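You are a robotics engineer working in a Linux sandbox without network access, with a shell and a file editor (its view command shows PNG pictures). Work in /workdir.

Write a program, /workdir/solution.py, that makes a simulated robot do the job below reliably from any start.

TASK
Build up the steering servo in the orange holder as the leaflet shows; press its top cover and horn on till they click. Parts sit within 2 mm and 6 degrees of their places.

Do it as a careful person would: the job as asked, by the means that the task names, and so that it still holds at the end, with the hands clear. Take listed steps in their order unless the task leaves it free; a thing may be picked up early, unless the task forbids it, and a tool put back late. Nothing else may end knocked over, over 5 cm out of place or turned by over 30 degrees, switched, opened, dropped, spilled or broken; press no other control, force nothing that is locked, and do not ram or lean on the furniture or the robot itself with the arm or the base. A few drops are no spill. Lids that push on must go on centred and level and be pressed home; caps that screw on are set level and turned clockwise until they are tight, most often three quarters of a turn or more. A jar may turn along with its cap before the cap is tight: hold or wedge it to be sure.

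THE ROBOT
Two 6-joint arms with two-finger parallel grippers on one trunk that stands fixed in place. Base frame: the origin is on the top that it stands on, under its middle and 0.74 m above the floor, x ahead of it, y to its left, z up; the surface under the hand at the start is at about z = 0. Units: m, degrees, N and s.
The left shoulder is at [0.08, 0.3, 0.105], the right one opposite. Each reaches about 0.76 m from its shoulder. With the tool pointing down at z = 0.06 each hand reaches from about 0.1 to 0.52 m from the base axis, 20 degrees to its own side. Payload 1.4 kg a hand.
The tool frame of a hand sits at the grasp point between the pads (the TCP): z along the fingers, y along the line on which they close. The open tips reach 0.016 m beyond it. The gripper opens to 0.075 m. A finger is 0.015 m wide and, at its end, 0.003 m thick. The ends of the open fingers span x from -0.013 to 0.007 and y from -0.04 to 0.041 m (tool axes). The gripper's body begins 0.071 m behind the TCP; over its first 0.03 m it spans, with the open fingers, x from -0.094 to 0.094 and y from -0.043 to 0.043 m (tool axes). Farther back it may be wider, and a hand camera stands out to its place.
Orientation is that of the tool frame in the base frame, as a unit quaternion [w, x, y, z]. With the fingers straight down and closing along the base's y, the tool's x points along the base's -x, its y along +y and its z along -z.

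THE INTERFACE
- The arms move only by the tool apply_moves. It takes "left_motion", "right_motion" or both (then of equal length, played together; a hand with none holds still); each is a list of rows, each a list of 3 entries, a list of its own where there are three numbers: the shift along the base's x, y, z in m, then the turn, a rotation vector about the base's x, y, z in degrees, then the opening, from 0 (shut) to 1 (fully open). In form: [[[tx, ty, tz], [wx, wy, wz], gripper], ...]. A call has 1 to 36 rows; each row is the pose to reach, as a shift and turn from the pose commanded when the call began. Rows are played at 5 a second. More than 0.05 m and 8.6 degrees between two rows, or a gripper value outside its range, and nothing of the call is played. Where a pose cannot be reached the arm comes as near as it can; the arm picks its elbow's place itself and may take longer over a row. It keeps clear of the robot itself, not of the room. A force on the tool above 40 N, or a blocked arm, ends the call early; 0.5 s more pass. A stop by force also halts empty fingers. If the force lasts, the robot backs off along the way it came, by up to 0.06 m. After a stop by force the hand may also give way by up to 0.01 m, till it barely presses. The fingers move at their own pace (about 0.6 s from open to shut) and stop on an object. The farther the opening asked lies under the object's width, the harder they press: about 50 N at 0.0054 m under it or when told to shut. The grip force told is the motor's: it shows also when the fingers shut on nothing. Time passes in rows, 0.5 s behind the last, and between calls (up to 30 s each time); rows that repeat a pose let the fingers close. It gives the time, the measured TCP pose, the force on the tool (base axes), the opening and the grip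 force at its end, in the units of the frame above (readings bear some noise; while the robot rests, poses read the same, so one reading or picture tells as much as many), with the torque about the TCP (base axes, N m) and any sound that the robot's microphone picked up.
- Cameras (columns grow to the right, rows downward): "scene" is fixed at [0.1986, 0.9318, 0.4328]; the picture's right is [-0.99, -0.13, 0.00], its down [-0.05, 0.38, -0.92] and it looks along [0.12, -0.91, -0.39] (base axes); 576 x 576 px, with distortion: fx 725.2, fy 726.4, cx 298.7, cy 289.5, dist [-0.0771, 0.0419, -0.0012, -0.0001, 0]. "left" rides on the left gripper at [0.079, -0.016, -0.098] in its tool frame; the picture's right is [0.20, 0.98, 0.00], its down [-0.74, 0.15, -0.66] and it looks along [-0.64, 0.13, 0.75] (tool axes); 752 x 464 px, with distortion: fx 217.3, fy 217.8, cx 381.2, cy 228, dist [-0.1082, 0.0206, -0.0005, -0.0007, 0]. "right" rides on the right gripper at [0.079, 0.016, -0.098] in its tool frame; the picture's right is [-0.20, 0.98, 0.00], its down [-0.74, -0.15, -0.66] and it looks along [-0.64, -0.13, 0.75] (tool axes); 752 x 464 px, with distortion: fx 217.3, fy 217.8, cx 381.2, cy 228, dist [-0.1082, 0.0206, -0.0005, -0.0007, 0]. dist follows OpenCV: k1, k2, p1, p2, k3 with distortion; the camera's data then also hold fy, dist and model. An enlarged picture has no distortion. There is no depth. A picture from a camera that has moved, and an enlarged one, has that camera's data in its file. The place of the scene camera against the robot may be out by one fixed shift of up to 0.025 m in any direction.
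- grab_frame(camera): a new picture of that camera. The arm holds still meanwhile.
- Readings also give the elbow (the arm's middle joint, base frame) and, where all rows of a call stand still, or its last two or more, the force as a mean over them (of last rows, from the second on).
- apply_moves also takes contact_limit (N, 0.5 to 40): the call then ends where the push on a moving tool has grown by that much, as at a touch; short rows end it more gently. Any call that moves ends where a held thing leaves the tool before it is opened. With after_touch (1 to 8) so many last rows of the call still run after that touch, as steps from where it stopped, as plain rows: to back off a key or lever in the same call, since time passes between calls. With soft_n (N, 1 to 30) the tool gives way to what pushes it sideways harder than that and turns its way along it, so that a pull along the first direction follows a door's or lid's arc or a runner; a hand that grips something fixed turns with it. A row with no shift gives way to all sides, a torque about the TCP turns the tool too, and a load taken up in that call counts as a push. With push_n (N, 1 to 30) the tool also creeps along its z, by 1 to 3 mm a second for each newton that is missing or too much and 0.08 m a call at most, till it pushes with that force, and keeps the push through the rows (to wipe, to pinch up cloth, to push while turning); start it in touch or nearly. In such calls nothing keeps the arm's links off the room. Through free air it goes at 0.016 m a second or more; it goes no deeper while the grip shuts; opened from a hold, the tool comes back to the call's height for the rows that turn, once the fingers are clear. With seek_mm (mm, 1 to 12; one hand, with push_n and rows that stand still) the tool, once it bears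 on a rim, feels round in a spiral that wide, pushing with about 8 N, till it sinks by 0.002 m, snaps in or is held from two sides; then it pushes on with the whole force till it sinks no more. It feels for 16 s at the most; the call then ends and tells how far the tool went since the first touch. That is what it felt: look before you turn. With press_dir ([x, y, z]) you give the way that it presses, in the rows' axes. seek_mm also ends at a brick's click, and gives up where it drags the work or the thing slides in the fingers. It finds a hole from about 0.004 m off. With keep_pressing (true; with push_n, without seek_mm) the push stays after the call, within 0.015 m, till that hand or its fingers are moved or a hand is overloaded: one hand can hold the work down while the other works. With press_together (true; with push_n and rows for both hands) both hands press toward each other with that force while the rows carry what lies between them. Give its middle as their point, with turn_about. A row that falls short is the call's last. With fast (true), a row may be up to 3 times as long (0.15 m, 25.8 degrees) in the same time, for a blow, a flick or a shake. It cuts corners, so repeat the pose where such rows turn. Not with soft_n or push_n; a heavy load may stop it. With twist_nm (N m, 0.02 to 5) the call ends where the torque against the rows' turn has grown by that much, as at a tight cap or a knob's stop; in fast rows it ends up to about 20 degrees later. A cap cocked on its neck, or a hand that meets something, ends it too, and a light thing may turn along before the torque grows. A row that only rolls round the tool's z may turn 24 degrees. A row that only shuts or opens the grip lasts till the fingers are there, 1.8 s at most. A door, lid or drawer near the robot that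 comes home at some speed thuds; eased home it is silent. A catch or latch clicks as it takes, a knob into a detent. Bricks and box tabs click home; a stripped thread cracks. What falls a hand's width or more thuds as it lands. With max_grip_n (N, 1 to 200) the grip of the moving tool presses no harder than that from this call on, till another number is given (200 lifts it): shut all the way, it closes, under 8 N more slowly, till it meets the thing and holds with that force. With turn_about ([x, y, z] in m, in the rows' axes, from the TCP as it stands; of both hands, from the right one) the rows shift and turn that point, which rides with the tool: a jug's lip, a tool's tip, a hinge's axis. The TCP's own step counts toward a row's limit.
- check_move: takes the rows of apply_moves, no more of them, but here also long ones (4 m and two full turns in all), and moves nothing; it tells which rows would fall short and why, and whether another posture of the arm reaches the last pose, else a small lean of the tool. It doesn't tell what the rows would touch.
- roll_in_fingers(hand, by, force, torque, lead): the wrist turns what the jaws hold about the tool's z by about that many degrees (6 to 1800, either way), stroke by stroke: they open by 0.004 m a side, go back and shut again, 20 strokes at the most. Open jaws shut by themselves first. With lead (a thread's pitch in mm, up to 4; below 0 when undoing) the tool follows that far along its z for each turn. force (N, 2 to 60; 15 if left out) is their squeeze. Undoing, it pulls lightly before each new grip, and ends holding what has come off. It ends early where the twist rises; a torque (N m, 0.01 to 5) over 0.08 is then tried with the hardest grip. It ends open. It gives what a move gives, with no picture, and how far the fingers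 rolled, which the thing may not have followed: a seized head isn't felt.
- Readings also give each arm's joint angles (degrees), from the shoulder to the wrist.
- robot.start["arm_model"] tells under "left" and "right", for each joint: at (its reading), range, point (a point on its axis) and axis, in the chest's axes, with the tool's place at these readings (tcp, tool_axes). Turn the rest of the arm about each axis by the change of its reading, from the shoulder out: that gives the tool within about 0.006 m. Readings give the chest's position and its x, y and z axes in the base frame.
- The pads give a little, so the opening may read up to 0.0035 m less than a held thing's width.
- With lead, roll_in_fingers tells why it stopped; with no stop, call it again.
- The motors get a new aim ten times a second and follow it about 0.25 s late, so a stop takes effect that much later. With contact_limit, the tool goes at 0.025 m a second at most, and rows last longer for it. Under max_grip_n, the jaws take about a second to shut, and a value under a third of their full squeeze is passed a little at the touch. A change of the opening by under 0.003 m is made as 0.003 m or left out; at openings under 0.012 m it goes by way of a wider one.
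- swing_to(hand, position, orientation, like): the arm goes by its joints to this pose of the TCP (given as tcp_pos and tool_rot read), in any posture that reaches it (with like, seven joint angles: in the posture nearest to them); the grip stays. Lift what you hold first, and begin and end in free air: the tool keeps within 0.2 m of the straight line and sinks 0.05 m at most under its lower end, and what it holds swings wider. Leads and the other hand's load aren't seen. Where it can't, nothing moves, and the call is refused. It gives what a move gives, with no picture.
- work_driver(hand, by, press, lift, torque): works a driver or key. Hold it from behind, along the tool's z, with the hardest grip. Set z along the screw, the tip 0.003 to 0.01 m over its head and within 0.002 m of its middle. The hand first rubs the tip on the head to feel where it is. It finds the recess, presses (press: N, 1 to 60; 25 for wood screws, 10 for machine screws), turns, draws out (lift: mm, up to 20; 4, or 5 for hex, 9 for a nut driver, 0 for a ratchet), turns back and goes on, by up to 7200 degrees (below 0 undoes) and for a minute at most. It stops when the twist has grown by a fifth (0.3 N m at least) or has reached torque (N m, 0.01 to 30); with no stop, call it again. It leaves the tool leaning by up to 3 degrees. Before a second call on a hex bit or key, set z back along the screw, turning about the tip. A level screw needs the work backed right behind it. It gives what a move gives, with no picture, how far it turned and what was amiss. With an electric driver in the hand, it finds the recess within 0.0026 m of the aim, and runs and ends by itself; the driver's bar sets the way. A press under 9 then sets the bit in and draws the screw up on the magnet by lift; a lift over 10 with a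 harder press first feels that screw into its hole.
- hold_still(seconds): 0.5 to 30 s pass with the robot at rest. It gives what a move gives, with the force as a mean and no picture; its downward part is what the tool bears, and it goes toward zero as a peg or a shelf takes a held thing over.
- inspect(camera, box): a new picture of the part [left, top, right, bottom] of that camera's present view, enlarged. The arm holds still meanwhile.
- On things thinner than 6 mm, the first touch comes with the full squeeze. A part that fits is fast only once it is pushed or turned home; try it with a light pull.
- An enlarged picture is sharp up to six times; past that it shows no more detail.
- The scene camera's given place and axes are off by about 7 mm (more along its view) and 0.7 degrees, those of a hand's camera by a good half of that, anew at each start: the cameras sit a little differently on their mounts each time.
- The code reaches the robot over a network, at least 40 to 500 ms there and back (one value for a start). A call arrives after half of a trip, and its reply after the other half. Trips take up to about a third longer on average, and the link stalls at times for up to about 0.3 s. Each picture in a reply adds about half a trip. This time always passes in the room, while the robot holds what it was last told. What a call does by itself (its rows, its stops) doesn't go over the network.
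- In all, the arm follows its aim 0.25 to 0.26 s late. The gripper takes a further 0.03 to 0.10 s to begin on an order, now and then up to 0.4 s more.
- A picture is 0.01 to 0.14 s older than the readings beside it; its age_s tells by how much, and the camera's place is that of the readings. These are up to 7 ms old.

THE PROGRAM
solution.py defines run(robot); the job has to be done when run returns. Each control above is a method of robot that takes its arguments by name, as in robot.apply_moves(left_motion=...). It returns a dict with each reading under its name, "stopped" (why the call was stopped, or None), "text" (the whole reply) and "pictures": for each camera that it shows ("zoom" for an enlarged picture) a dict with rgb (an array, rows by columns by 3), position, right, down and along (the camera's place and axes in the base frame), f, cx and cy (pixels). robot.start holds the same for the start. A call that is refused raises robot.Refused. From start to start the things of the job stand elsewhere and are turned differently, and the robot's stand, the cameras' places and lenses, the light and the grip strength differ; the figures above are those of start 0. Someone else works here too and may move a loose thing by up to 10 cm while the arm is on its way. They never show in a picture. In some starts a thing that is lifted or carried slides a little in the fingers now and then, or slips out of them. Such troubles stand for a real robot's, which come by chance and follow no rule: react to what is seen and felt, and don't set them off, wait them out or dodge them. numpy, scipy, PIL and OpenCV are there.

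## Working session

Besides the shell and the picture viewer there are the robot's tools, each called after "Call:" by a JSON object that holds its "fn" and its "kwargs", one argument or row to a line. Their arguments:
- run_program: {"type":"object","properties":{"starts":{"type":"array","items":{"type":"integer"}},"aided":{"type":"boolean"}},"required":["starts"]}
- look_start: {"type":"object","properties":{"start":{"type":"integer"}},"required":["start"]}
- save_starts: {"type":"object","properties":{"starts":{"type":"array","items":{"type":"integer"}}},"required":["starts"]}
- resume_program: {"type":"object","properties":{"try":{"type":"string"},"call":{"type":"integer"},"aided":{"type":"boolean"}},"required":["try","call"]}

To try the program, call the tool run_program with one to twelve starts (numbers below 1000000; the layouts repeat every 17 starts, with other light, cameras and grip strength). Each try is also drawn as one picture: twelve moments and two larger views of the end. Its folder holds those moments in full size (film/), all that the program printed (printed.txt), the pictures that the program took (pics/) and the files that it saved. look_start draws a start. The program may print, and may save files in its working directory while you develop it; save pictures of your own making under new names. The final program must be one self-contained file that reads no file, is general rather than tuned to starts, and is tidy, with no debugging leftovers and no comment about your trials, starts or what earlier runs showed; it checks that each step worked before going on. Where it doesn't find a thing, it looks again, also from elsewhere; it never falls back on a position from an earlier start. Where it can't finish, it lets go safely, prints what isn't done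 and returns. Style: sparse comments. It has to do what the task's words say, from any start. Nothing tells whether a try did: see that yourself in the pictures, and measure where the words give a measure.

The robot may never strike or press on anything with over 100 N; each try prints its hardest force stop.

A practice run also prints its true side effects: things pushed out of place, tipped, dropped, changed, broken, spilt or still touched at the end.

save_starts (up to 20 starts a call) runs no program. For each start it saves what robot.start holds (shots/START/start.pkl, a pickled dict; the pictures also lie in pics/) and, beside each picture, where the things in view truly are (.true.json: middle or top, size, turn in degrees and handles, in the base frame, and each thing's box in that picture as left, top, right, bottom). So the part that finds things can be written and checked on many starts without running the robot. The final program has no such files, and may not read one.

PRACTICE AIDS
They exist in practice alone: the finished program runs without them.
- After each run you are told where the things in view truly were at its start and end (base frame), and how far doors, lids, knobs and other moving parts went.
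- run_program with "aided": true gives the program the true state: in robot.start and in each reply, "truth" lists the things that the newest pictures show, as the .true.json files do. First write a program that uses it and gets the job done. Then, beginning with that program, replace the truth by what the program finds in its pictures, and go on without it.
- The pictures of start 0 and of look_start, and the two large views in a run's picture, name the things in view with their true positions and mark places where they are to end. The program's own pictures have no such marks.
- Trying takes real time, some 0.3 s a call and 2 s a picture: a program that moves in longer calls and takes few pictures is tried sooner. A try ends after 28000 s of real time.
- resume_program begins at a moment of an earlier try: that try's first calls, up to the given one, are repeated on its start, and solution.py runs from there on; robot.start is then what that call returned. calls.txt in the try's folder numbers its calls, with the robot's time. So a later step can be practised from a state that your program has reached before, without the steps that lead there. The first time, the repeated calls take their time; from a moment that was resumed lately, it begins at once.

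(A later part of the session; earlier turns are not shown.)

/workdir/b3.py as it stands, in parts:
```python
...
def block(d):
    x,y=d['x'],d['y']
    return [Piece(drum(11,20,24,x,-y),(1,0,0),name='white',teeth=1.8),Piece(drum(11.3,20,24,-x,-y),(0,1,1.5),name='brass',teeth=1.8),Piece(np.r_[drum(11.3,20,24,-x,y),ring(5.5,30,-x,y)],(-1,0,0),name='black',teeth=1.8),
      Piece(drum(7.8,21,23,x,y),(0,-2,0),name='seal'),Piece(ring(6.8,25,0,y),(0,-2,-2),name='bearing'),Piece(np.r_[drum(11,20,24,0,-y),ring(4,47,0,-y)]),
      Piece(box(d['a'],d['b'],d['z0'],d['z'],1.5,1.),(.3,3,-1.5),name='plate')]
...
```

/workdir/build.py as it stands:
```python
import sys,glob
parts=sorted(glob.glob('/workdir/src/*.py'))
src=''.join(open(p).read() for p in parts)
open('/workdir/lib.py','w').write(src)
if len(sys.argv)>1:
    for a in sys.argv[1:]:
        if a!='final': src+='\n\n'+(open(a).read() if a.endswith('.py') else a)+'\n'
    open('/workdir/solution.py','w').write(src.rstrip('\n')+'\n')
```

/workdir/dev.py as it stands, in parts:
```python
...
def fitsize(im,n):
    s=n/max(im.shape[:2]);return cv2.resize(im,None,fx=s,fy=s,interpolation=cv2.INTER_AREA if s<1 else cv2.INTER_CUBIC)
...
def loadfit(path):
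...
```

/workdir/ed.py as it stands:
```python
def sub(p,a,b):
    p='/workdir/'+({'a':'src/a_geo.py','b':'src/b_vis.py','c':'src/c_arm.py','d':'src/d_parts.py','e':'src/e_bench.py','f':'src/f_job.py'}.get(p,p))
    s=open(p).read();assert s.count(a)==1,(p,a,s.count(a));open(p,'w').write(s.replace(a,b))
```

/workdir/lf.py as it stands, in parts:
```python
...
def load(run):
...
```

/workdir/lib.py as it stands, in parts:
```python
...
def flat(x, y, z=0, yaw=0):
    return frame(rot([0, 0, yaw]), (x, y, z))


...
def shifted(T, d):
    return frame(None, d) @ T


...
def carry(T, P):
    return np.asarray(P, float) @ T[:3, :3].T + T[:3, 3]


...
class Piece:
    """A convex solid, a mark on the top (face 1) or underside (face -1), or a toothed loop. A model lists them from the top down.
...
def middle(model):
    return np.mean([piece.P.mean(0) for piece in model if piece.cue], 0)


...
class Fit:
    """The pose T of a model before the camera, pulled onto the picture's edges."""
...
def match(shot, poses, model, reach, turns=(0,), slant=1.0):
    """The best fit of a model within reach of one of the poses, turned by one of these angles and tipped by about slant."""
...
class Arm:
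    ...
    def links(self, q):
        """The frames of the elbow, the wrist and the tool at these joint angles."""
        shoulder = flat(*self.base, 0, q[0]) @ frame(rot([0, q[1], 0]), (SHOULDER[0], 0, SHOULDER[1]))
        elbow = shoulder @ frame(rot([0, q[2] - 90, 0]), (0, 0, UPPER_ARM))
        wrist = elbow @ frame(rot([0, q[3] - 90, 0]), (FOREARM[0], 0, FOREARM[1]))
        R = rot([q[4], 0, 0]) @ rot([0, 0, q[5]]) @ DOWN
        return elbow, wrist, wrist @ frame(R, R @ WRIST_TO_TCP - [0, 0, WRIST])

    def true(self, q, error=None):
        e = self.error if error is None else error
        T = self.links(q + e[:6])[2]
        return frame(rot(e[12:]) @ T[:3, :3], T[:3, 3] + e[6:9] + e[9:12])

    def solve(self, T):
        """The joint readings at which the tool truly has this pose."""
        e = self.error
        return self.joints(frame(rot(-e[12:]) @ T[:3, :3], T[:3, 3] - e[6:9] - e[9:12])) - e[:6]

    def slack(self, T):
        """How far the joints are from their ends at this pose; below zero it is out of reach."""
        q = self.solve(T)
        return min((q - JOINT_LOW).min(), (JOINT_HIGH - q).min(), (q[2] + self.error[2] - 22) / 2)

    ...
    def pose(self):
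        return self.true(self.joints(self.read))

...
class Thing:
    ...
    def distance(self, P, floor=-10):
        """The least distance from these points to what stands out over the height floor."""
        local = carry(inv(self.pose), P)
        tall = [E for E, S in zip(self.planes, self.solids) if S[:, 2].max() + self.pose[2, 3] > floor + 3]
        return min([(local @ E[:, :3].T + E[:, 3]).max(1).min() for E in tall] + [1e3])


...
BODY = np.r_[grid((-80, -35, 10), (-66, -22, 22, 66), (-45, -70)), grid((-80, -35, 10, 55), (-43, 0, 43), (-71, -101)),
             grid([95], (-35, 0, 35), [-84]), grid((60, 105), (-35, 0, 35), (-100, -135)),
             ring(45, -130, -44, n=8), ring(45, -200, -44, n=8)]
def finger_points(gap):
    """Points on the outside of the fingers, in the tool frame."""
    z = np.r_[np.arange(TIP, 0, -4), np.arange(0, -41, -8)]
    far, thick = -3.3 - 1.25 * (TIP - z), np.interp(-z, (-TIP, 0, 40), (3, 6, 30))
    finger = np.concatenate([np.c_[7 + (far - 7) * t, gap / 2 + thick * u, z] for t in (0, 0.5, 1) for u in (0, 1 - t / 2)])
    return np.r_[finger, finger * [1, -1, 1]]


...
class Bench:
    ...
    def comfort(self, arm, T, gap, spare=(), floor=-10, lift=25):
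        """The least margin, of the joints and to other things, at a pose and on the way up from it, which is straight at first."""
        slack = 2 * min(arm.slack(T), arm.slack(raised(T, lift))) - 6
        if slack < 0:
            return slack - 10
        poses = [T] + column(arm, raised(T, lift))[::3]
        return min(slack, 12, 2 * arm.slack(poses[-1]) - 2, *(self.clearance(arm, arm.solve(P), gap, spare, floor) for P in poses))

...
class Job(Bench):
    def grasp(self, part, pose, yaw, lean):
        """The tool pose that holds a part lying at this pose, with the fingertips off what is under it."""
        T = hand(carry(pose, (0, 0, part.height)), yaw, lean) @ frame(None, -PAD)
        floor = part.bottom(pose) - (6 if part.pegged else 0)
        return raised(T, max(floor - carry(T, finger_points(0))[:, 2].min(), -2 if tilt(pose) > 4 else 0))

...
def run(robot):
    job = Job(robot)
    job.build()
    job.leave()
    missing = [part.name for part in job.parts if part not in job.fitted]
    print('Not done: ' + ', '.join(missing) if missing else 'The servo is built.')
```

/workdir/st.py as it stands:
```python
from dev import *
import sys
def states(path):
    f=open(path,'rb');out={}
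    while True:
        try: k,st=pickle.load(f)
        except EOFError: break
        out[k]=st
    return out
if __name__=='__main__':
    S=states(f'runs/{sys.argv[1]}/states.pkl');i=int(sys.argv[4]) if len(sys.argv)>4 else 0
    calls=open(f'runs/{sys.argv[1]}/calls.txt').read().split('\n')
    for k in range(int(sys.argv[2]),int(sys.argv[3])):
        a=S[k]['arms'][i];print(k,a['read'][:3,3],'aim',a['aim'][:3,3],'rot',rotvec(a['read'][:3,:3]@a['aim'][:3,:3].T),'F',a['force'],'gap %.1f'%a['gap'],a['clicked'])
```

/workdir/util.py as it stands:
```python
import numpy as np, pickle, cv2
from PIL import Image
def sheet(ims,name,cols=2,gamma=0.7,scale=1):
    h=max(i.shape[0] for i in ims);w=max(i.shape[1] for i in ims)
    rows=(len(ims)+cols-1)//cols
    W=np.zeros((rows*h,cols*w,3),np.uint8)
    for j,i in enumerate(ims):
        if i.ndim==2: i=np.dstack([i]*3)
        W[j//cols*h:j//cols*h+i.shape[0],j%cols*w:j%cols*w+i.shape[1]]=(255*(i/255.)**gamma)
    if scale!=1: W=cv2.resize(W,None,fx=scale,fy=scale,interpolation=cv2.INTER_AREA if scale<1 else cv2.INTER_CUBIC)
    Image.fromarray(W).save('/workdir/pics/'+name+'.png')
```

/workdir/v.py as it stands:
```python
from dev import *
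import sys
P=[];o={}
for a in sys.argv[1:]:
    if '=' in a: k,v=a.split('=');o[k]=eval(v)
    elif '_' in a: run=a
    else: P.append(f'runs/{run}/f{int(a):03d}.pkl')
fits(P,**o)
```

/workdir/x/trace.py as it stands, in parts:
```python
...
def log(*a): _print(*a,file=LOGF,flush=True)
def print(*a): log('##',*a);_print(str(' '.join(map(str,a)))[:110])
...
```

```bash
cd /workdir && sed -n 1,200p dev.py
```

```text
from lib import *
from util import *
import json,glob,pickle
np.set_printoptions(precision=2,suppress=True,linewidth=170)
def loadpic(path):
    d=json.load(open(path[:-4]+'.json'));d['rgb']=np.array(Image.open(path).convert('RGB'));return d
def draw(shot,T,model,crop=True,S=1,im=None,gamma=.7):
    if im is None:
        im=(255*(shot.rgb/255.)**gamma).astype(np.uint8)
        im=cv2.resize(im,None,fx=S,fy=S,interpolation=cv2.INTER_CUBIC)
    outs=seek_edges(shot,T,model,3)
    for o in outs:
        for uv,off,w in zip(o['uv'],o['off'],o['w']):
            c=(0,255,255) if abs(off)<1.5 and w>.1 else (255,0,255)
            cv2.circle(im,tuple(np.round(((uv+.5)*S-.5)*16).astype(int).tolist()),12,c,-1,cv2.LINE_AA,4)
    for p in shot.hidden: cv2.polylines(im,[np.int32(np.clip(p*S,-5e3,5e3))],True,(255,255,0))
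    if crop and outs:
        uv=np.concatenate([o['uv'] for o in outs])*S;a=np.maximum(uv.min(0)-15*S,0).astype(int);b=(uv.max(0)+15*S).astype(int)
        im=im[a[1]:b[1],a[0]:b[0]]
    return im
def fitsize(im,n):
    s=n/max(im.shape[:2]);return cv2.resize(im,None,fx=s,fy=s,interpolation=cv2.INTER_AREA if s<1 else cv2.INTER_CUBIC)
def label(im,t):
    im=np.ascontiguousarray(im);cv2.putText(im,t,(3,14),0,.45,(255,255,255),1,cv2.LINE_AA);return im
from scipy.spatial import cKDTree
def bundle(views,mk,dims,free,reaches=(6,4,3,2,2),sig=3,ps=(3,3,3,3,3,3)):
    dims=dict(dims);d0=np.array([dims[k] for k in free]);Ts=[T for s,T in views];T0=list(Ts)
    for reach in reaches:
        n=len(free);Js=[];offs=[];ws=[];names=[]
        M=mk(dims);Ms=[mk({**dims,k:dims[k]+.01}) for k in free]
        for v,(s,_) in enumerate(views):
            T=Ts[v]
            for o in seek_edges(s,T,M,reach):
                k=M.index(o['piece']);P=M[k].P
                if M[k].loop: idx=cKDTree((P+np.roll(P,-1,0))/2).query(o['X'])[1];a,b,t=idx,(idx+1)%len(P),.5
                else:
                    i,_=s.hull(T,P);A=P[i];E=np.roll(A,-1,0)-A
                    tt=np.clip(((o['X'][:,None]-A)*E).sum(2)/((E*E).sum(1)+1e-12),0,1);j=norm(A+E*tt[...,None]-o['X'][:,None],axis=2).argmin(1)
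                    a,b,t=i[j],np.roll(i,-1)[j],tt[np.arange(len(j)),j][:,None]
                J=np.zeros((len(o['X']),n+6*len(views)))
                for i,m in enumerate(Ms):
                    D=m[k].P-P;J[:,i]=((s.project(T,o['X']+D[a]*(1-t)+D[b]*t)-o['uv'])*o['N']).sum(1)/.01
                for i,d in enumerate(np.eye(6)*.01): J[:,n+6*v+i]=((s.project(nudge(T,d),o['X'])-o['uv'])*o['N']).sum(1)/.01
                Js.append(J);offs.append(o['off']);ws.append(o['w']);names+= [o['piece'].name or str(k)]*len(J)
        J=np.concatenate(Js);off=np.concatenate(offs);w0=np.concatenate(ws);x=np.zeros(J.shape[1]);names=np.array(names)
        pr=np.r_[np.full(n,1/sig**2),np.tile(np.array(ps,float)**-2,len(views))];e=np.r_[np.array([dims[k] for k in free])-d0,np.concatenate([twist(inv(a)@b) for a,b in zip(T0,Ts)])]
        for c in np.geomspace(reach,max(reach/4,.6),8):
            w=w0/(1+((off-J@x)/c)**2)**2/c**2;H=J.T@(J*w[:,None])+np.diag(pr);x=np.linalg.solve(H,J.T@(w*off)-pr*e)
        for i,k in enumerate(free): dims[k]+=x[i]
        Ts=[nudge(T,x[n+6*v:n+6*v+6]) for v,T in enumerate(Ts)]
    sd=np.sqrt(np.diag(np.linalg.inv(H)))
    print(' '.join(f'{k}={dims[k]:.2f}({sd[i]:.2f})' for i,k in enumerate(free)))
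    r=off-J@x
    print(' '.join(f'{k}:{np.mean((abs(r[names==k])<1.2)&(w0[names==k]>.1)):.2f}/{np.median(abs(r[names==k])):.2f}' for k in np.unique(names)))
    return dims,Ts
def loadfit(path):
    d=pickle.load(open(path,'rb'));s=Shot.__new__(Shot);s.__dict__.update(d['shot']);s.rgb=cv2.imdecode(d['png'],1)
    r, g, b = cv2.split(cv2.GaussianBlur(s.rgb.astype(np.float32), (0, 0), 0.7));t = r + g + b + 30
    s.ch = np.dstack([np.log(t), (r - g) / t, (g - b) / t]);d['shot']=s
    M=[]
    for m in d['model']:
        p=Piece.__new__(Piece);p.glossy=False;p.__dict__.update(m);p.face=m.get('face',0 if m.get('hides') else 1);M.append(p)
    d['model']=M
    return d
def fits(paths,name='a',cols=3,n=450,gamma=.6,S=2):
    ims=[]
    for p in paths:
        d=loadfit(p);ims.append(label(fitsize(draw(d['shot'],d['fit'],d['model'],S=S,gamma=gamma),n),p.split('/')[1][4:]+' '+p[-8:-4]))
    sheet(ims,name,cols,1)
import re
def index(runs):
    """(path, part, kind, q) of every logged fit"""
    out=[]
    for d in sorted(sum((glob.glob(f'runs/{r}_start*') for r in runs),[])):
        part=None;L=open(d+'/log.txt').read().split('\n')
        for i,l in enumerate(L):
            if l.startswith('== plan'): part=l[8:].split(' (')[0]
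            m=re.search(r' f(\d+) q=([\d.]+)',l)
            if not m or l.startswith('  !'): continue
            if l.startswith('    load'): name,kind=part,'held'
            else:
                name=re.match(r'  [lr] (.*?) (ok|NO)',l).group(1);kind='seated' if L[i+1].startswith('    set '+name) else 'free'
            out.append((f'{d}/f{int(m.group(1)):03d}.pkl',name,kind,float(m.group(2))))
    return out
```

```bash
cd /workdir && python3 v.py 028_start34 166 167 169 183 207 208 n=400; python3 - <<'E'
from dev import *
import shutil;shutil.copy('pics/a.png','pics/b.png')
ims=[fitsize((255*(loadfit(f'runs/028_start34/f{k}.pkl')['shot'].rgb/255.)**.6).astype(np.uint8),500) for k in (169,183,207)]
sheet(ims,'c',3,1)
E
```

```text
(no output)
```

View /workdir/pics/b.png

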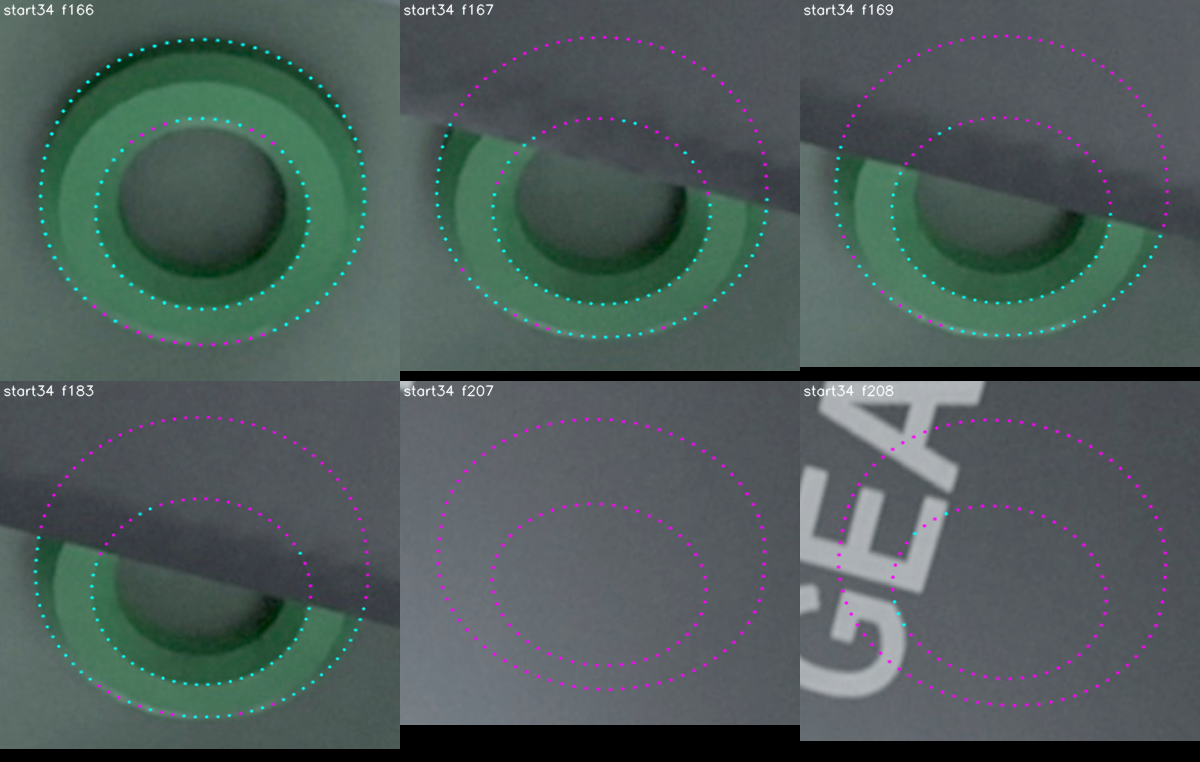

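View /workdir/pics/c.png

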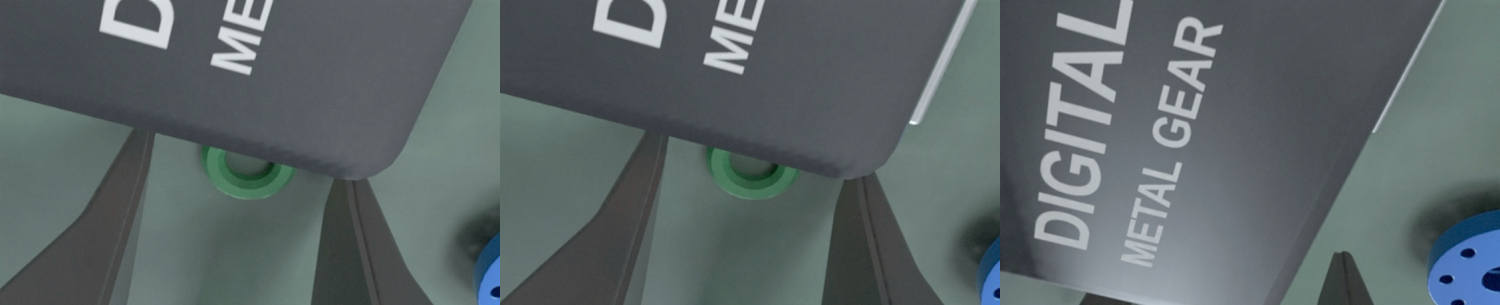

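```bash
cd /workdir && cat shots/34/pics/000_scene.true.json | python3 -c "
import json,sys
d=json.load(sys.stdin)
for t in (d['things'] if isinstance(d,dict) else d): print({k:v for k,v in t.items() if k in('name','centre','size','turn','yaw','middle','top')})"; grep -E "== survey" runs/028_start34/log.txt; grep -n -B1 -A8 "top cover is not where" runs/028_start34/log.txt | cut -c1-150 | head -30
```

```text
{'name': 'servo case', 'centre': [0.268, -0.006, 0.03], 'size': [0.066, 0.032, 0.059], 'yaw': 123.0}
{'name': 'servo gear', 'centre': [0.356, 0.273, 0.024], 'size': [0.022, 0.022, 0.009], 'yaw': -123.0}
{'name': 'servo gear', 'centre': [0.413, 0.36, 0.025], 'size': [0.023, 0.023, 0.009], 'yaw': -123.0}
{'name': 'servo gear', 'centre': [0.457, 0.331, 0.025], 'size': [0.023, 0.023, 0.01], 'yaw': -123.0}
{'name': 'output gear', 'centre': [0.385, 0.317, 0.034], 'size': [0.022, 0.022, 0.027], 'yaw': -123.0}
{'name': 'ball bearing', 'centre': [0.428, 0.288, 0.023], 'size': [0.016, 0.016, 0.005], 'yaw': -123.0}
{'name': 'dust seal', 'centre': [0.399, 0.245, 0.022], 'size': [0.016, 0.016, 0.004], 'yaw': -123.0}
{'name': 'servo top cover', 'centre': [0.221, -0.107, 0.015], 'size': [0.084, 0.032, 0.029], 'yaw': 56.0}
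{'name': 'servo horn', 'centre': [0.324, 0.209, 0.006], 'size': [0.028, 0.028, 0.011], 'yaw': -69.0}
{'name': 'peg block', 'centre': [0.406, 0.302, 0.013], 'size': [0.16, 0.1, 0.025], 'yaw': -123.0}
{'name': 'notebook', 'centre': [0.191, -0.438, 0.007], 'size': [0.155, 0.21, 0.013], 'yaw': -143.0}
{'name': 'leaflet', 'centre': [0.562, 0.001, 0.133], 'size': [0.42, 0.193, 0.265], 'yaw': -126.0}
== survey holder (309.3,98.6,0.0 yaw -133.5 tilt 0.0) peg block (395.3,304.4,0.0 yaw -122.4 tilt 0.0) leaflet (556.0,6.0,0.0 yaw -124.0 tilt 0.0) case (265.1,-7.1,0.0 yaw 124.1 tilt 0.0) top cover (218.9,-109.3,0.0 yaw 56.2 tilt 0.0) horn (318.2,211.2,0.0 yaw 21.3 tilt 0.0)
227-  l top cover NO (210.5,-114.7,4.2 yaw -104.9 tilt 0.0) f131 q=0.09 n=24 [body:0.07 bore:0.50 inner:0.00 outer:0.07]
228:  ! take the top cover is not where it was f131 q=0.09 n=24 [body:0.07 bore:0.50 inner:0.00 outer:0.07]
229:## the top cover is not where it was
230-  calibrate right True
231-    combing [ 214.28 -110.76    0.  ] call 347
232-  r holder ok (315.7,93.3,3.7 yaw -136.7 tilt 2.8) f132 q=0.97 n=58 [frame:1.00 plate:1.00 screws:0.83]
233-      peek [ 214.28 -166.76   14.5 ] -> [ 201.84 -155.58   15.15] q 0.54 m 46 tilt 0
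234-      peek [ 186.28 -166.76   14.5 ] -> [ 184.74 -182.47   13.69] q 0.83 m 121 tilt 0
235-      peek [ 186.28 -194.76   14.5 ] -> [ 184.67 -182.46   14.06] q 0.82 m 121 tilt 0
236-      peek [298.28  29.24  20.5 ] -> [300.51  45.63  31.24] q 0.66 m 10 tilt 90
237-      peek [270.28  57.24  20.5 ] -> [273.77  57.32  23.  ] q 0.61 m 13 tilt 121
```

View /workdir/runs/028_start34/film.png

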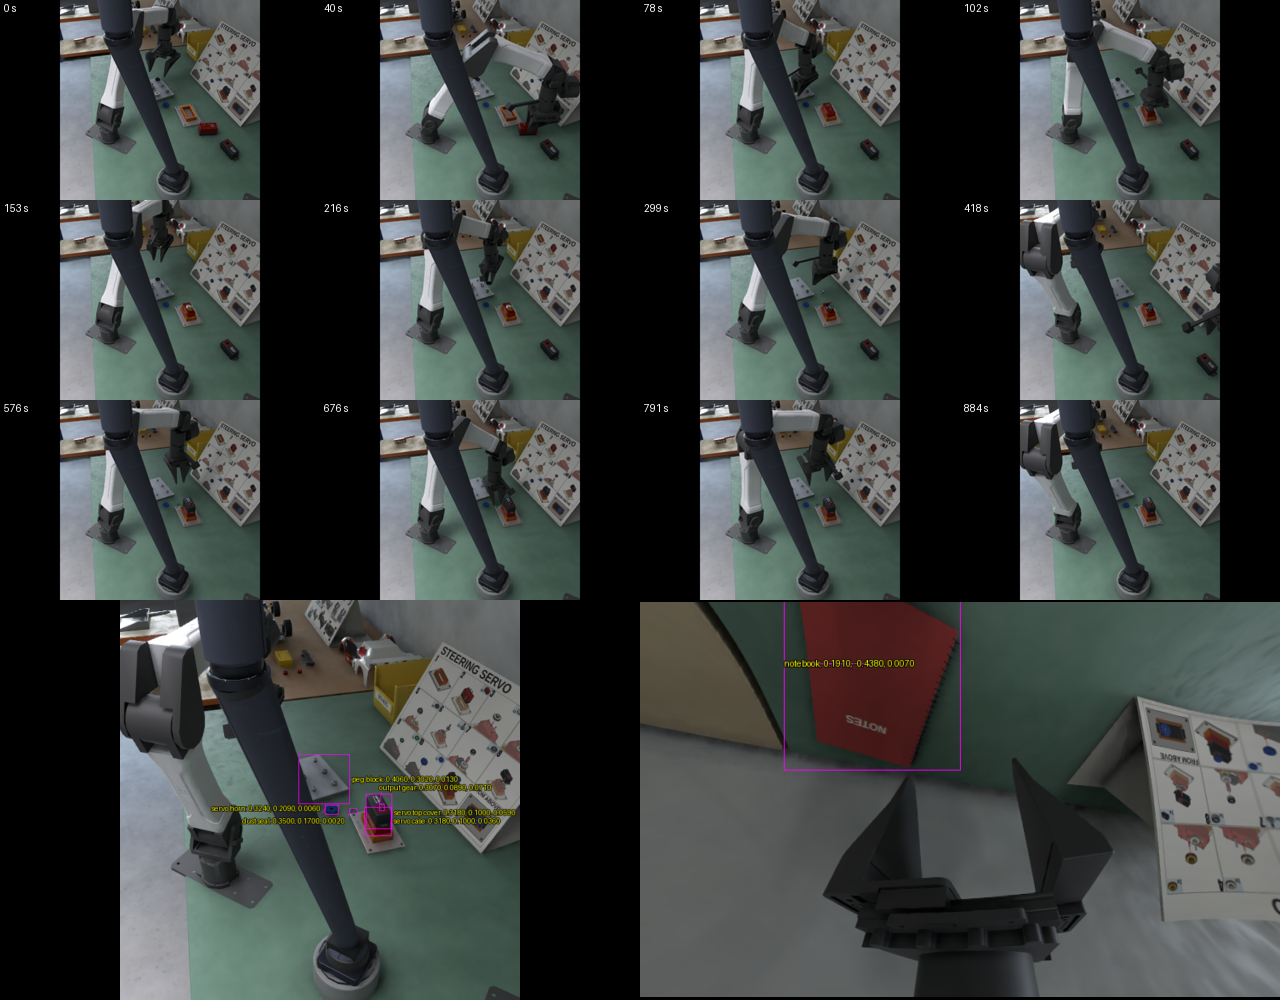

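```bash
cd /workdir && grep -E -A3 "== plan brass" runs/028_start36/log.txt | cut -c1-150 | sed -n 5,30p; grep -E -A3 "== plan output" runs/028_start42/log.txt | cut -c1-150 | sed -n 10,30p
```

```text
--
== plan brass gear (254.0,-9.8,0.0 yaw -0.1 tilt 0.0) 33.2 right [11.22  0.  ] call 168
  r brass gear NO (255.8,-10.5,-12.2 yaw 2.2 tilt 0.1) f060 q=0.42 n=75 [bore:0.43 teeth:0.42]
  r brass gear NO (256.4,-9.3,-12.0 yaw 7.5 tilt 0.1) f061 q=0.40 n=73 [bore:0.29 teeth:0.42]
  ! take the brass gear is not where it was f061 q=0.40 n=73 [bore:0.29 teeth:0.42]
--
== plan brass gear (254.1,-9.6,0.0 yaw 0.4 tilt 0.0) 33.2 right [11.23  0.  ] call 203
  r brass gear NO (256.8,-11.1,-11.2 yaw 0.4 tilt 0.1) f071 q=0.46 n=74 [bore:1.00 teeth:0.37]
  r brass gear NO (257.1,-10.9,-12.4 yaw 0.3 tilt 0.2) f072 q=0.39 n=62 [bore:0.93 teeth:0.29]
  ! take the brass gear is not where it was f072 q=0.39 n=62 [bore:0.93 teeth:0.29]
--
== plan brass gear (254.3,-9.6,0.0 yaw 0.7 tilt 0.0) 33.2 right [11.2  0. ] call 238
  r brass gear NO (257.1,-11.9,-10.9 yaw 0.3 tilt 0.1) f082 q=0.44 n=70 [bore:1.00 teeth:0.35]
  r brass gear NO (256.7,-11.8,-10.5 yaw 0.2 tilt 0.2) f083 q=0.43 n=69 [bore:1.00 teeth:0.33]
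  ! take the brass gear is not where it was f083 q=0.43 n=69 [bore:1.00 teeth:0.33]
--
== plan brass gear (254.3,-9.5,0.0 yaw 0.4 tilt 0.0) 33.2 right [11.21  0.  ] call 273
  r brass gear NO (255.8,-10.2,-11.1 yaw 0.3 tilt 0.2) f093 q=0.42 n=67 [bore:1.00 teeth:0.33]
  r brass gear NO (256.0,-10.0,-11.3 yaw 0.2 tilt 0.2) f094 q=0.42 n=66 [bore:1.00 teeth:0.31]
  ! take the brass gear is not where it was f094 q=0.42 n=66 [bore:1.00 teeth:0.31]
--
== plan brass gear (254.6,-9.7,0.0 yaw 0.1 tilt 0.0) 33.2 right [11.15  0.  ] call 308
  r brass gear NO (257.2,-11.1,-11.5 yaw -1.6 tilt 0.1) f104 q=0.45 n=82 [bore:0.31 teeth:0.48]
  r brass gear NO (257.0,-11.2,-11.6 yaw 7.1 tilt 0.1) f105 q=0.40 n=72 [bore:0.36 teeth:0.41]
  ! take the brass gear is not where it was f105 q=0.40 n=72 [bore:0.36 teeth:0.41]
--
--
== plan output gear (272.5,-3.3,0.0 yaw 0.9 tilt 0.0) 34.2 left [-9.99  0.  ] call 478
  l output gear NO (275.6,-4.0,-13.4 yaw -2.8 tilt 0.2) f138 q=0.48 n=61 [bore:1.00 teeth:0.38]
  l output gear NO (275.5,-4.0,-13.0 yaw 6.4 tilt 0.0) f139 q=0.49 n=62 [bore:1.00 teeth:0.39]
  ! take the output gear is not where it was f139 q=0.49 n=62 [bore:1.00 teeth:0.39]
--
== plan output gear (272.5,-3.3,0.0 yaw 0.6 tilt 0.0) 34.2 left [-9.99  0.  ] call 510
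  l output gear NO (275.8,-3.9,-12.6 yaw -2.9 tilt 0.1) f145 q=0.48 n=62 [bore:1.00 teeth:0.39]
  l output gear NO (276.0,-3.7,-13.1 yaw 1.2 tilt 0.2) f146 q=0.47 n=60 [bore:1.00 teeth:0.38]
  ! take the output gear is not where it was f146 q=0.47 n=60 [bore:1.00 teeth:0.38]
--
== plan output gear (272.5,-3.4,0.0 yaw 0.7 tilt 0.0) 34.2 left [-9.99  0.  ] call 542
  l output gear NO (275.9,-4.5,-13.1 yaw 0.4 tilt 0.5) f152 q=0.47 n=59 [bore:1.00 teeth:0.37]
  l output gear NO (275.7,-4.6,-12.3 yaw 1.0 tilt 0.3) f153 q=0.49 n=62 [bore:1.00 teeth:0.39]
  l output gear NO (597.9,-470.8,-20.8 yaw 6.9 tilt 0.0) f154 q=0.11 n=8 [bore:0.67 teeth:0.00]
--
== plan output gear (272.5,-3.4,0.0 yaw -0.0 tilt 0.0) 34.2 left [-9.99  0.  ] call 575
  l output gear NO (276.1,-3.8,-12.6 yaw -2.8 tilt 0.1) f160 q=0.50 n=65 [bore:1.00 teeth:0.41]
  l output gear NO (276.0,-3.5,-12.4 yaw 1.2 tilt 0.3) f161 q=0.49 n=63 [bore:1.00 teeth:0.40]
  ! take the output gear is not where it was f161 q=0.49 n=63 [bore:1.00 teeth:0.40]
--
```

```bash
cd /workdir && python3 - <<'E'
from ed import sub
sub('b','''        self.either, self.face, self.loop, self.glossy, self.weight = either, face, loop, glossy, weight
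''','''        self.either, self.face, self.loop, self.glossy, self.weight = either, face, loop, glossy, weight

    def but(self, **changes):
        other = copy.copy(self)
        vars(other).update(changes)
        return other
''')
sub('b','''        toothless = [Piece(p.P * [0.97, 0.97, 1], p.cue, either=True, face=p.face) if p.loop else p for p in model]
        poses, reach = [match(shot, poses, toothless, reach, (0,), slant).T], 3
''','''        toothless = [p.but(P=p.P * [0.97, 0.97, 1], loop=False) if p.loop else p for p in model]
        T = match(shot, poses, toothless, reach, (0,), slant).T
        poses, reach = [shifted(T, carry(T, middle(model)) * d) for d in (0, -0.025, 0.025, -0.05, 0.05)], 3
''')
sub('d','''    rough = model + [Piece(p.P * [1, 1, 0], p.cue, p.name, p.either, -1, weight=p.weight) for p in model if p.face]''',
'''    rough = model + [p.but(P=p.P * [1, 1, 0], face=-1) for p in model if p.face]''')
E
python3 build.py; cat > t1.py <<'E'
from dev import *
import time
n=0
for p in sorted(glob.glob('runs/028_start*/f*.pkl')):
    d=pickle.load(open(p,'rb'))
    if d['a'][0]<10 or not any(m['loop'] for m in d['model']): continue
    d=loadfit(p);t=time.time()
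    f=match(d['shot'],d['T'],d['model'],*d['a'],**d['k'])
    g=Fit(d['shot'],d['fit'],d['model'],(.1,)*6,(2,))
    print(p[9:],'old %.2f new %.2f'%(g.quality,f.quality),(f.T[:3,3]-d['T'][0][:3,3]),'%.1fs'%(time.time()-t))
E
python3 t1.py | awk 'NR%2==0' | head -60
```

```text
start34/f071.pkl old 0.78 new 0.78 [-2.36 -0.42 -1.21] 0.2s
start36/f061.pkl old 0.39 new 0.96 [0.48 1.08 0.6 ] 0.2s
start36/f072.pkl old 0.40 new 0.95 [0.45 0.87 1.36] 0.2s
start36/f083.pkl old 0.45 new 0.91 [0.52 1.25 0.45] 0.2s
start36/f094.pkl old 0.42 new 0.93 [0.72 1.29 0.36] 0.2s
start36/f105.pkl old 0.39 new 0.93 [3.15 0.39 1.37] 0.2s
start36/f116.pkl old 0.38 new 0.95 [3.53 0.45 0.15] 0.2s
start36/f127.pkl old 0.40 new 0.92 [3.66 0.9  1.35] 0.2s
start36/f138.pkl old 0.41 new 0.94 [0.47 1.16 0.46] 0.2s
start36/f149.pkl old 0.38 new 0.92 [0.62 0.87 0.97] 0.2s
start36/f160.pkl old 0.42 new 0.95 [0.45 1.07 0.95] 0.2s
start36/f171.pkl old 0.94 new 0.93 [0.62 1.07 0.78] 0.2s
start37/f037.pkl old 1.00 new 1.00 [ 0.55 -0.96 -1.69] 0.2s
start40/f059.pkl old 0.54 new 0.56 [-2.34 -1.82 -0.98] 0.2s
start40/f061.pkl old 0.89 new 0.89 [ 2.63  5.38 -6.01] 0.2s
start42/f100.pkl old 0.84 new 0.85 [-1.03 -1.49 -0.35] 0.2s
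start42/f139.pkl old 0.50 new 0.99 [ 0.61 -1.21 -1.35] 0.2s
start42/f146.pkl old 0.48 new 1.00 [ 0.52 -1.07 -1.3 ] 0.2s
start42/f153.pkl old 0.51 new 1.00 [0.68 0.65 1.49] 0.2s
start42/f160.pkl old 0.52 new 1.00 [-0.51 -1.24 -0.34] 0.2s
start42/f167.pkl old 0.48 new 1.00 [-0.86 -1.72 -0.04] 0.2s
start42/f174.pkl old 0.42 new 0.99 [-1.43 -1.32 -1.77] 0.2s
start42/f181.pkl old 0.38 new 0.99 [-0.54 -1.11 -1.4 ] 0.2s
start42/f188.pkl old 0.46 new 0.99 [-0.76 -1.21 -1.53] 0.2s
start42/f195.pkl old 0.99 new 1.00 [-0.7  -0.96 -0.63] 0.2s
```

```bash
cd /workdir && grep -E "== survey|plan ball" runs/028_start41/log.txt | cut -c1-330 | head -4; cat > t2.py <<'E'
from st import *
import sys
class R:
    Refused=Exception
def load(run,n):
    r=R();r.start=pickle.load(open(f'shots/{run.split("start")[1]}/start.pkl','rb'))
    job=Job(r);st=states(f'runs/{run}/states.pkl')[n]
    by={t.name:t for t in [job.holder,job.block,job.leaflet]+job.parts}
    for a,d,l in zip(job.arms,st['arms'],st['loads']): a.__dict__.update(d);a.load=by.get(l)
    for k,d in st['things'].items(): by[k].__dict__.update(d)
    job.fitted=[by[k] for k in st['fitted']]
    return job
def why(job,arm,T,gap,spare,floor):
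    q=arm.solve(T);(elbow, wrist, _)= arm.links(q);P=carry(T,np.r_[finger_points(gap), BODY]);F=np.linspace(elbow[:3, 3], wrist[:3, 3], 6)
    return 'slack %.0f'%arm.slack(T),{t.name:round(t.distance(P,floor),1) for t in job.things if t not in spare and t.distance(P,floor)<20},round(job.leaflet.distance(F)-45)
E
python3 - <<'E'
from t2 import *
n=int(re.findall(r'plan ball.*call (\d+)',open('runs/028_start41/log.txt').read())[1])
job=load('028_start41',n);part=job.parts[5];pose=flat(525,257,0);arm=job.arms[0]
print(carry(inv(job.block.pose),pose[:3,3]),carry(inv(job.leaflet.pose),pose[:3,3]))
for lean in (0,16,32):
  for yaw in range(-120,121,30):
    T=job.grasp(part,pose,yaw,lean);print(lean,yaw,round(job.comfort(arm,T,part.opening,[part],0),1),*why(job,arm,T,part.opening,[part],0))
E
python3 -c "
import json
d=json.load(open('/workdir/shots/41/pics/000_scene.true.json'))
for t in (d['things'] if isinstance(d,dict) else d):
    if t['name'] in('leaflet','peg block'): print(t)"
```

```text
== survey holder (365.5,134.8,-0.0 yaw -132.0 tilt 0.0) peg block (476.2,368.7,0.0 yaw -151.4 tilt 0.0) leaflet (514.0,33.0,0.0 yaw -115.0 tilt 0.0) case (140.8,66.9,0.0 yaw -20.2 tilt 0.0) top cover (292.0,267.2,0.0 yaw 12.5 tilt 0.0) horn (296.0,145.8,-0.0 yaw 18.3 tilt 0.0)
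== plan ball bearing (492.0,338.0,20.0 yaw -151.6 tilt 0.0) 34.0 left [-69.98   0.  ] call 293
== plan ball bearing (531.9,263.0,0.0 yaw -0.6 tilt 0.0) -405.9 left [-79.5  40. ] call 336
== plan ball bearing (531.5,263.0,0.0 yaw -0.8 tilt 0.0) -405.6 left [-79.5  40. ] call 360
[  5.81 111.11  -0.  ] [-207.66  -84.7     0.  ]
0 -120 -37.3 slack 9 {'leaflet': np.float64(-31.3)} 74
0 -90 -54.8 slack 14 {'leaflet': np.float64(-48.8)} 54
0 -60 -16.1 slack 7 {'leaflet': np.float64(-33.2)} 38
0 -30 -36.9 slack -2 {'leaflet': np.float64(-43.0)} 30
0 0 -36.6 slack -8 {'leaflet': np.float64(-30.4)} 34
0 30 -37.1 slack 1 {'leaflet': np.float64(-20.0)} 46
0 60 -11.3 slack 9 {'leaflet': np.float64(-16.1)} 65
0 90 -25.4 slack 15 {'peg block': np.float64(17.8), 'leaflet': np.float64(-19.4)} 85
0 120 -22.6 slack -3 {'leaflet': np.float64(-32.7)} 101
16 -120 -21.6 slack 3 {'leaflet': np.float64(-27.6)} 64
16 -90 -37.4 slack 15 {'leaflet': np.float64(-31.4)} 76
16 -60 -26.4 slack 22 {'leaflet': np.float64(-20.4)} 85
16 -30 -25.0 slack 25 {'leaflet': np.float64(-19.0)} 91
16 0 -41.6 slack 25 {'leaflet': np.float64(-35.6)} 92
16 30 -30.2 slack 24 {'leaflet': np.float64(-24.2)} 88
16 60 -37.7 slack 22 {'leaflet': np.float64(-31.7)} 81
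16 90 -47.8 slack 12 {'leaflet': np.float64(-41.8)} 70
16 120 -35.5 slack -10 {'leaflet': np.float64(-58.0)} 59
32 -120 -72.0 slack -25 {'leaflet': np.float64(-13.0)} 47
32 -90 -15.6 slack 13 {'peg block': np.float64(16.5), 'leaflet': np.float64(-9.6)} 86
32 -60 -9.3 slack 30 {'peg block': np.float64(15.7), 'leaflet': np.float64(-3.3)} 122
32 -30 -13.5 slack 37 {'peg block': np.float64(15.7), 'leaflet': np.float64(-7.5)} 140
32 0 -19.6 slack 39 {'leaflet': np.float64(-13.6)} 139
32 30 -23.9 slack 36 {'leaflet': np.float64(-17.9), 'case': np.float64(16.6)} 121
32 60 -42.7 slack 28 {'leaflet': np.float64(-36.7)} 87
32 90 -18.6 slack 4 {'leaflet': np.float64(-58.0)} 43
32 120 -77.4 slack -28 {'leaflet': np.float64(-56.2)} 15
{'name': 'peg block', 'centre': [0.475, 0.355, 0.013], 'size': [0.16, 0.1, 0.025], 'yaw': -155.0, 'tilt': 0, 'foot_top_z': [0.0, 0.025], 'box': [271, 198, 331, 259]}
{'name': 'leaflet', 'centre': [0.5, 0.014, 0.133], 'size': [0.42, 0.193, 0.265], 'yaw': -117.0, 'tilt': 0, 'foot_top_z': [0.0, 0.265], 'box': [355, 119, 581, 402]}
```

```bash
cd /workdir && grep -n -A30 "dust seal slipped" runs/028_start42/log.txt | cut -c1-170 | grep -v "peek" | head -30; grep -A4 "== plan dust" runs/028_start42/log.txt | cut -c1-170 | sed -n 6,14p;  grep "== survey" runs/028_start42/log.txt
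```

```text
511:## the dust seal slipped out of the fingers
512-    combing [307.27 180.29   0.  ] call 861
513-  l holder ok (288.6,148.1,-1.1 yaw -89.6 tilt 0.3) f245 q=0.89 n=246 [frame:1.00 plate:0.97 rim:0.38 screws:0.81]
517-  l holder ok (291.9,147.2,0.9 yaw -88.9 tilt 0.2) f246 q=0.95 n=266 [frame:1.00 plate:0.97 rim:0.90 screws:0.76]
518-  l peg block ok (316.9,333.7,1.6 yaw -115.2 tilt 0.2) f247 q=1.00 n=233 [slab:1.00]
519-  l holder ok (288.9,146.7,-0.6 yaw -89.4 tilt 0.3) f248 q=1.00 n=336 [frame:1.00 plate:1.00 rim:1.00 screws:1.00]
520-  l peg block ok (317.7,332.6,1.1 yaw -115.2 tilt 0.2) f249 q=0.96 n=159 [slab:0.96]
521-  l holder ok (290.5,148.3,0.2 yaw -89.4 tilt 0.1) f250 q=0.83 n=268 [frame:0.52 plate:0.99 rim:0.98 screws:0.67]
522-  l peg block ok (318.0,334.0,0.1 yaw -115.3 tilt 0.0) f251 q=1.00 n=27 [slab:1.00]
523-      r252
524-    examined [314.94 202.61   3.42] -> [313.42 202.39   7.41] q 0.62 m 31 (313.4,202.4,5.4 yaw 0.0 tilt 0.0)
525-    comb False 
526-    TRUTH [([0.33, 0.199, 0.008], 0)]
527-    combing [307.27 180.29   0.  ] call 890
528-  l holder ok (287.9,147.1,-0.2 yaw -89.2 tilt 0.4) f253 q=0.96 n=292 [frame:1.00 plate:1.00 rim:0.88 screws:0.82]
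530-    comb False 
531-    TRUTH [([0.33, 0.199, 0.008], 0)]
532-    combing [307.27 180.29   0.  ] call 933
533-  l holder ok (289.8,147.2,0.1 yaw -89.6 tilt 0.5) f254 q=0.95 n=332 [frame:0.99 plate:0.97 rim:1.00 screws:0.76]
538-  l holder ok (290.7,148.2,-0.3 yaw -89.1 tilt 0.2) f255 q=0.95 n=288 [frame:1.00 plate:0.97 rim:0.91 screws:0.76]
539-  l peg block ok (317.0,333.7,1.5 yaw -115.2 tilt 0.2) f256 q=1.00 n=233 [slab:1.00]
540-  l holder ok (288.6,146.2,-0.3 yaw -89.4 tilt 0.3) f257 q=1.00 n=338 [frame:1.00 plate:0.99 rim:1.00 screws:1.00]
541-  l peg block ok (317.7,332.6,1.2 yaw -115.1 tilt 0.2) f258 q=0.97 n=159 [slab:0.97]
--
== plan dust seal (313.5,202.4,6.0 yaw 0.2 tilt 0.0) 34.0 left [53.95  0.  ] call 982
  l dust seal ok (312.4,203.4,2.9 yaw 0.5 tilt 0.0) f262 q=0.77 n=65 [lip:0.68 rim:0.79]
  l dust seal NO (311.6,200.4,3.7 yaw 0.7 tilt 0.0) f263 q=0.01 n=3 [lip:0.06 rim:0.00]
  l dust seal NO (302.9,198.4,3.6 yaw 0.8 tilt 0.0) f264 q=0.06 n=14 [lip:0.28 rim:0.00]
  ! take the dust seal is not where it was f264 q=0.06 n=14 [lip:0.28 rim:0.00]
--
== plan dust seal (313.5,202.4,6.0 yaw 0.1 tilt 0.0) 28.0 left [53.95  0.  ] call 1126
  l dust seal ok (312.5,203.2,3.6 yaw 4.1 tilt 0.0) f292 q=0.75 n=64 [lip:0.68 rim:0.77]
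== survey holder (289.6,147.5,0.0 yaw -89.3 tilt 0.0) peg block (319.8,337.4,0.0 yaw -112.0 tilt 0.0) leaflet (529.0,186.0,0.0 yaw -95.0 tilt 0.0) case (186.6,-161.1,0.0 yaw -56.5 tilt 0.0) top cover (177.9,54.2,0.0 yaw -49.4 tilt 0.0) horn (99.3,-43.6,-0.0 yaw 25.4 tilt 0.0)
```

```bash
cd /workdir && grep -A400 "output gear slipped" runs/028_start40/log.txt | grep -v -E "peek|holder|peg block|  r[0-9]" | cut -c1-170 | head -70
```

```text
## the output gear slipped out of the fingers
    combing [450.24 259.87   0.  ] call 268
    comb False 
    TRUTH [([0.482, 0.264, 0.008], 110)]
    combing [450.24 259.87   0.  ] call 286
    examined [477.89 264.9   16.82] -> [479.37 268.67   7.65] q 0.59 m 51 (466.8,270.0,12.3 yaw 85.0 tilt 110.2)
    comb False 
    TRUTH [([0.482, 0.264, 0.008], 110)]
    combing [450.24 259.87   0.  ] call 342
    examined [479.38 269.06   6.97] -> [480.49 268.08   6.05] q 0.58 m 53 (467.9,269.5,10.6 yaw 84.5 tilt 109.7)
    comb True (467.9,269.5,14.0 yaw 84.5 tilt 109.7)
    TRUTH [([0.482, 0.264, 0.008], 110)]
== plan output gear (467.9,269.5,14.0 yaw 84.5 tilt 109.7) -121.4 left [353.76  -4.  ] call 418
  l track ok (465.9,270.2,13.9 yaw 87.3 tilt 110.2) f128 q=0.76 n=86 [bore:1.00 disc:0.78 face:0.55 hub:0.62]
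  l track ok (464.5,269.5,12.7 yaw 88.2 tilt 110.1) f129 q=0.61 n=68 [bore:0.50 disc:0.64 face:0.64 hub:0.67]
  l track ok (464.1,271.3,12.2 yaw 89.7 tilt 110.2) f130 q=0.52 n=59 [bore:0.17 disc:0.61 face:0.49 hub:1.00]
  l track ok (464.7,270.6,12.3 yaw 90.6 tilt 108.8) f131 q=0.58 n=71 [bore:0.00 disc:0.83 face:0.68 hub:0.67]
  l track ok (464.0,269.8,11.8 yaw 90.7 tilt 109.6) f132 q=0.59 n=63 [bore:0.58 disc:0.61 face:0.54 hub:0.67]
  l track ok (463.8,269.7,12.2 yaw 91.1 tilt 110.1) f133 q=0.55 n=64 [bore:0.33 disc:0.53 face:0.63 hub:1.00]
    took [ 5.59 -0.01  9.97] gap 20.9 call 434
    set down
    combing [184.    10.29   0.  ] call 453
    comb False 
    TRUTH [([0.206, -0.015, 0.008], 110)]
    combing [184.    10.29   0.  ] call 469
  calibrate right True
    examined [205.14 -17.2   11.22] -> [207.25   6.94   4.44] q 0.58 m 39 (202.3,18.5,9.3 yaw 24.2 tilt 111.1)
    comb False 
    TRUTH [([0.206, -0.015, 0.008], 110)]
    combing [184.    10.29   0.  ] call 511
    examined [206.12 -14.06  14.46] -> [204.21   8.61  12.56] q 0.74 m 60 (199.1,20.1,17.4 yaw 25.4 tilt 111.2)
    comb True (199.1,20.1,14.6 yaw 25.4 tilt 111.2)
    TRUTH [([0.206, -0.015, 0.008], 110)]
== plan output gear (199.1,20.1,14.6 yaw 25.4 tilt 111.2) -109.5 right [114.03  44.  ] call 551
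  r track ok (199.1,20.0,14.6 yaw 26.4 tilt 111.9) f137 q=0.72 n=107 [bore:0.75 disc:0.61 face:0.54 hub:0.83]
  r track ok (197.9,19.4,14.8 yaw 26.6 tilt 113.0) f138 q=0.76 n=85 [bore:1.00 disc:0.68 face:0.61 hub:0.76]
  r track ok (197.2,19.7,15.4 yaw 25.9 tilt 113.7) f139 q=0.77 n=79 [bore:1.00 disc:0.71 face:0.80 hub:0.66]
  r track ok (196.7,20.0,15.7 yaw 26.2 tilt 114.0) f140 q=0.72 n=74 [bore:1.00 disc:0.61 face:0.81 hub:0.59]
  r track ok (196.9,20.2,15.7 yaw 25.4 tilt 114.0) f141 q=0.78 n=80 [bore:1.00 disc:0.83 face:0.71 hub:0.57]
    took [-2.38 -0.02 11.88] gap 20.9 call 565
    set down
    combing [196.52  -3.86   0.  ] call 587
Traceback (most recent call last):
  File "solution.py", line 1671, in run
    try: _run(robot)
         ~~~~^^^^^^^
  File "solution.py", line 1664, in run
    _run0(Dropping(robot))
    ~~~~~^^^^^^^^^^^^^^^^^
  File "solution.py", line 1525, in run
    job.build()
    ~~~~~~~~~^^
  File "solution.py", line 1508, in build
    if not self.insist(self.mount, part):
           ~~~~~~~~~~~^^^^^^^^^^^^^^^^^^
  File "solution.py", line 1499, in insist
    if step(*arguments) is not False:
       ~~~~^^^^^^^^^^^^
  File "solution.py", line 1462, in mount
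    self.search([self.block] * part.pegged + [part])
    ~~~~~~~~~~~^^^^^^^^^^^^^^^^^^^^^^^^^^^^^^^^^^^^^
  File "solution.py", line 1152, in search
    if self.comb(arm, thing, count) if thing in self.parts else self.spot(View(arm), thing):
       ~~~~~~~~~^^^^^^^^^^^^^^^^^^^
  File "solution.py", line 1652, in comb
    r=_comb(self,arm,part,count);tr=self.arms[0].robot.r.truth
  File "solution.py", line 1557, in new
    try: r=old(self,*a,**k)
           ~~~^^^^^^^^^^^^^
  File "solution.py", line 1142, in comb
```

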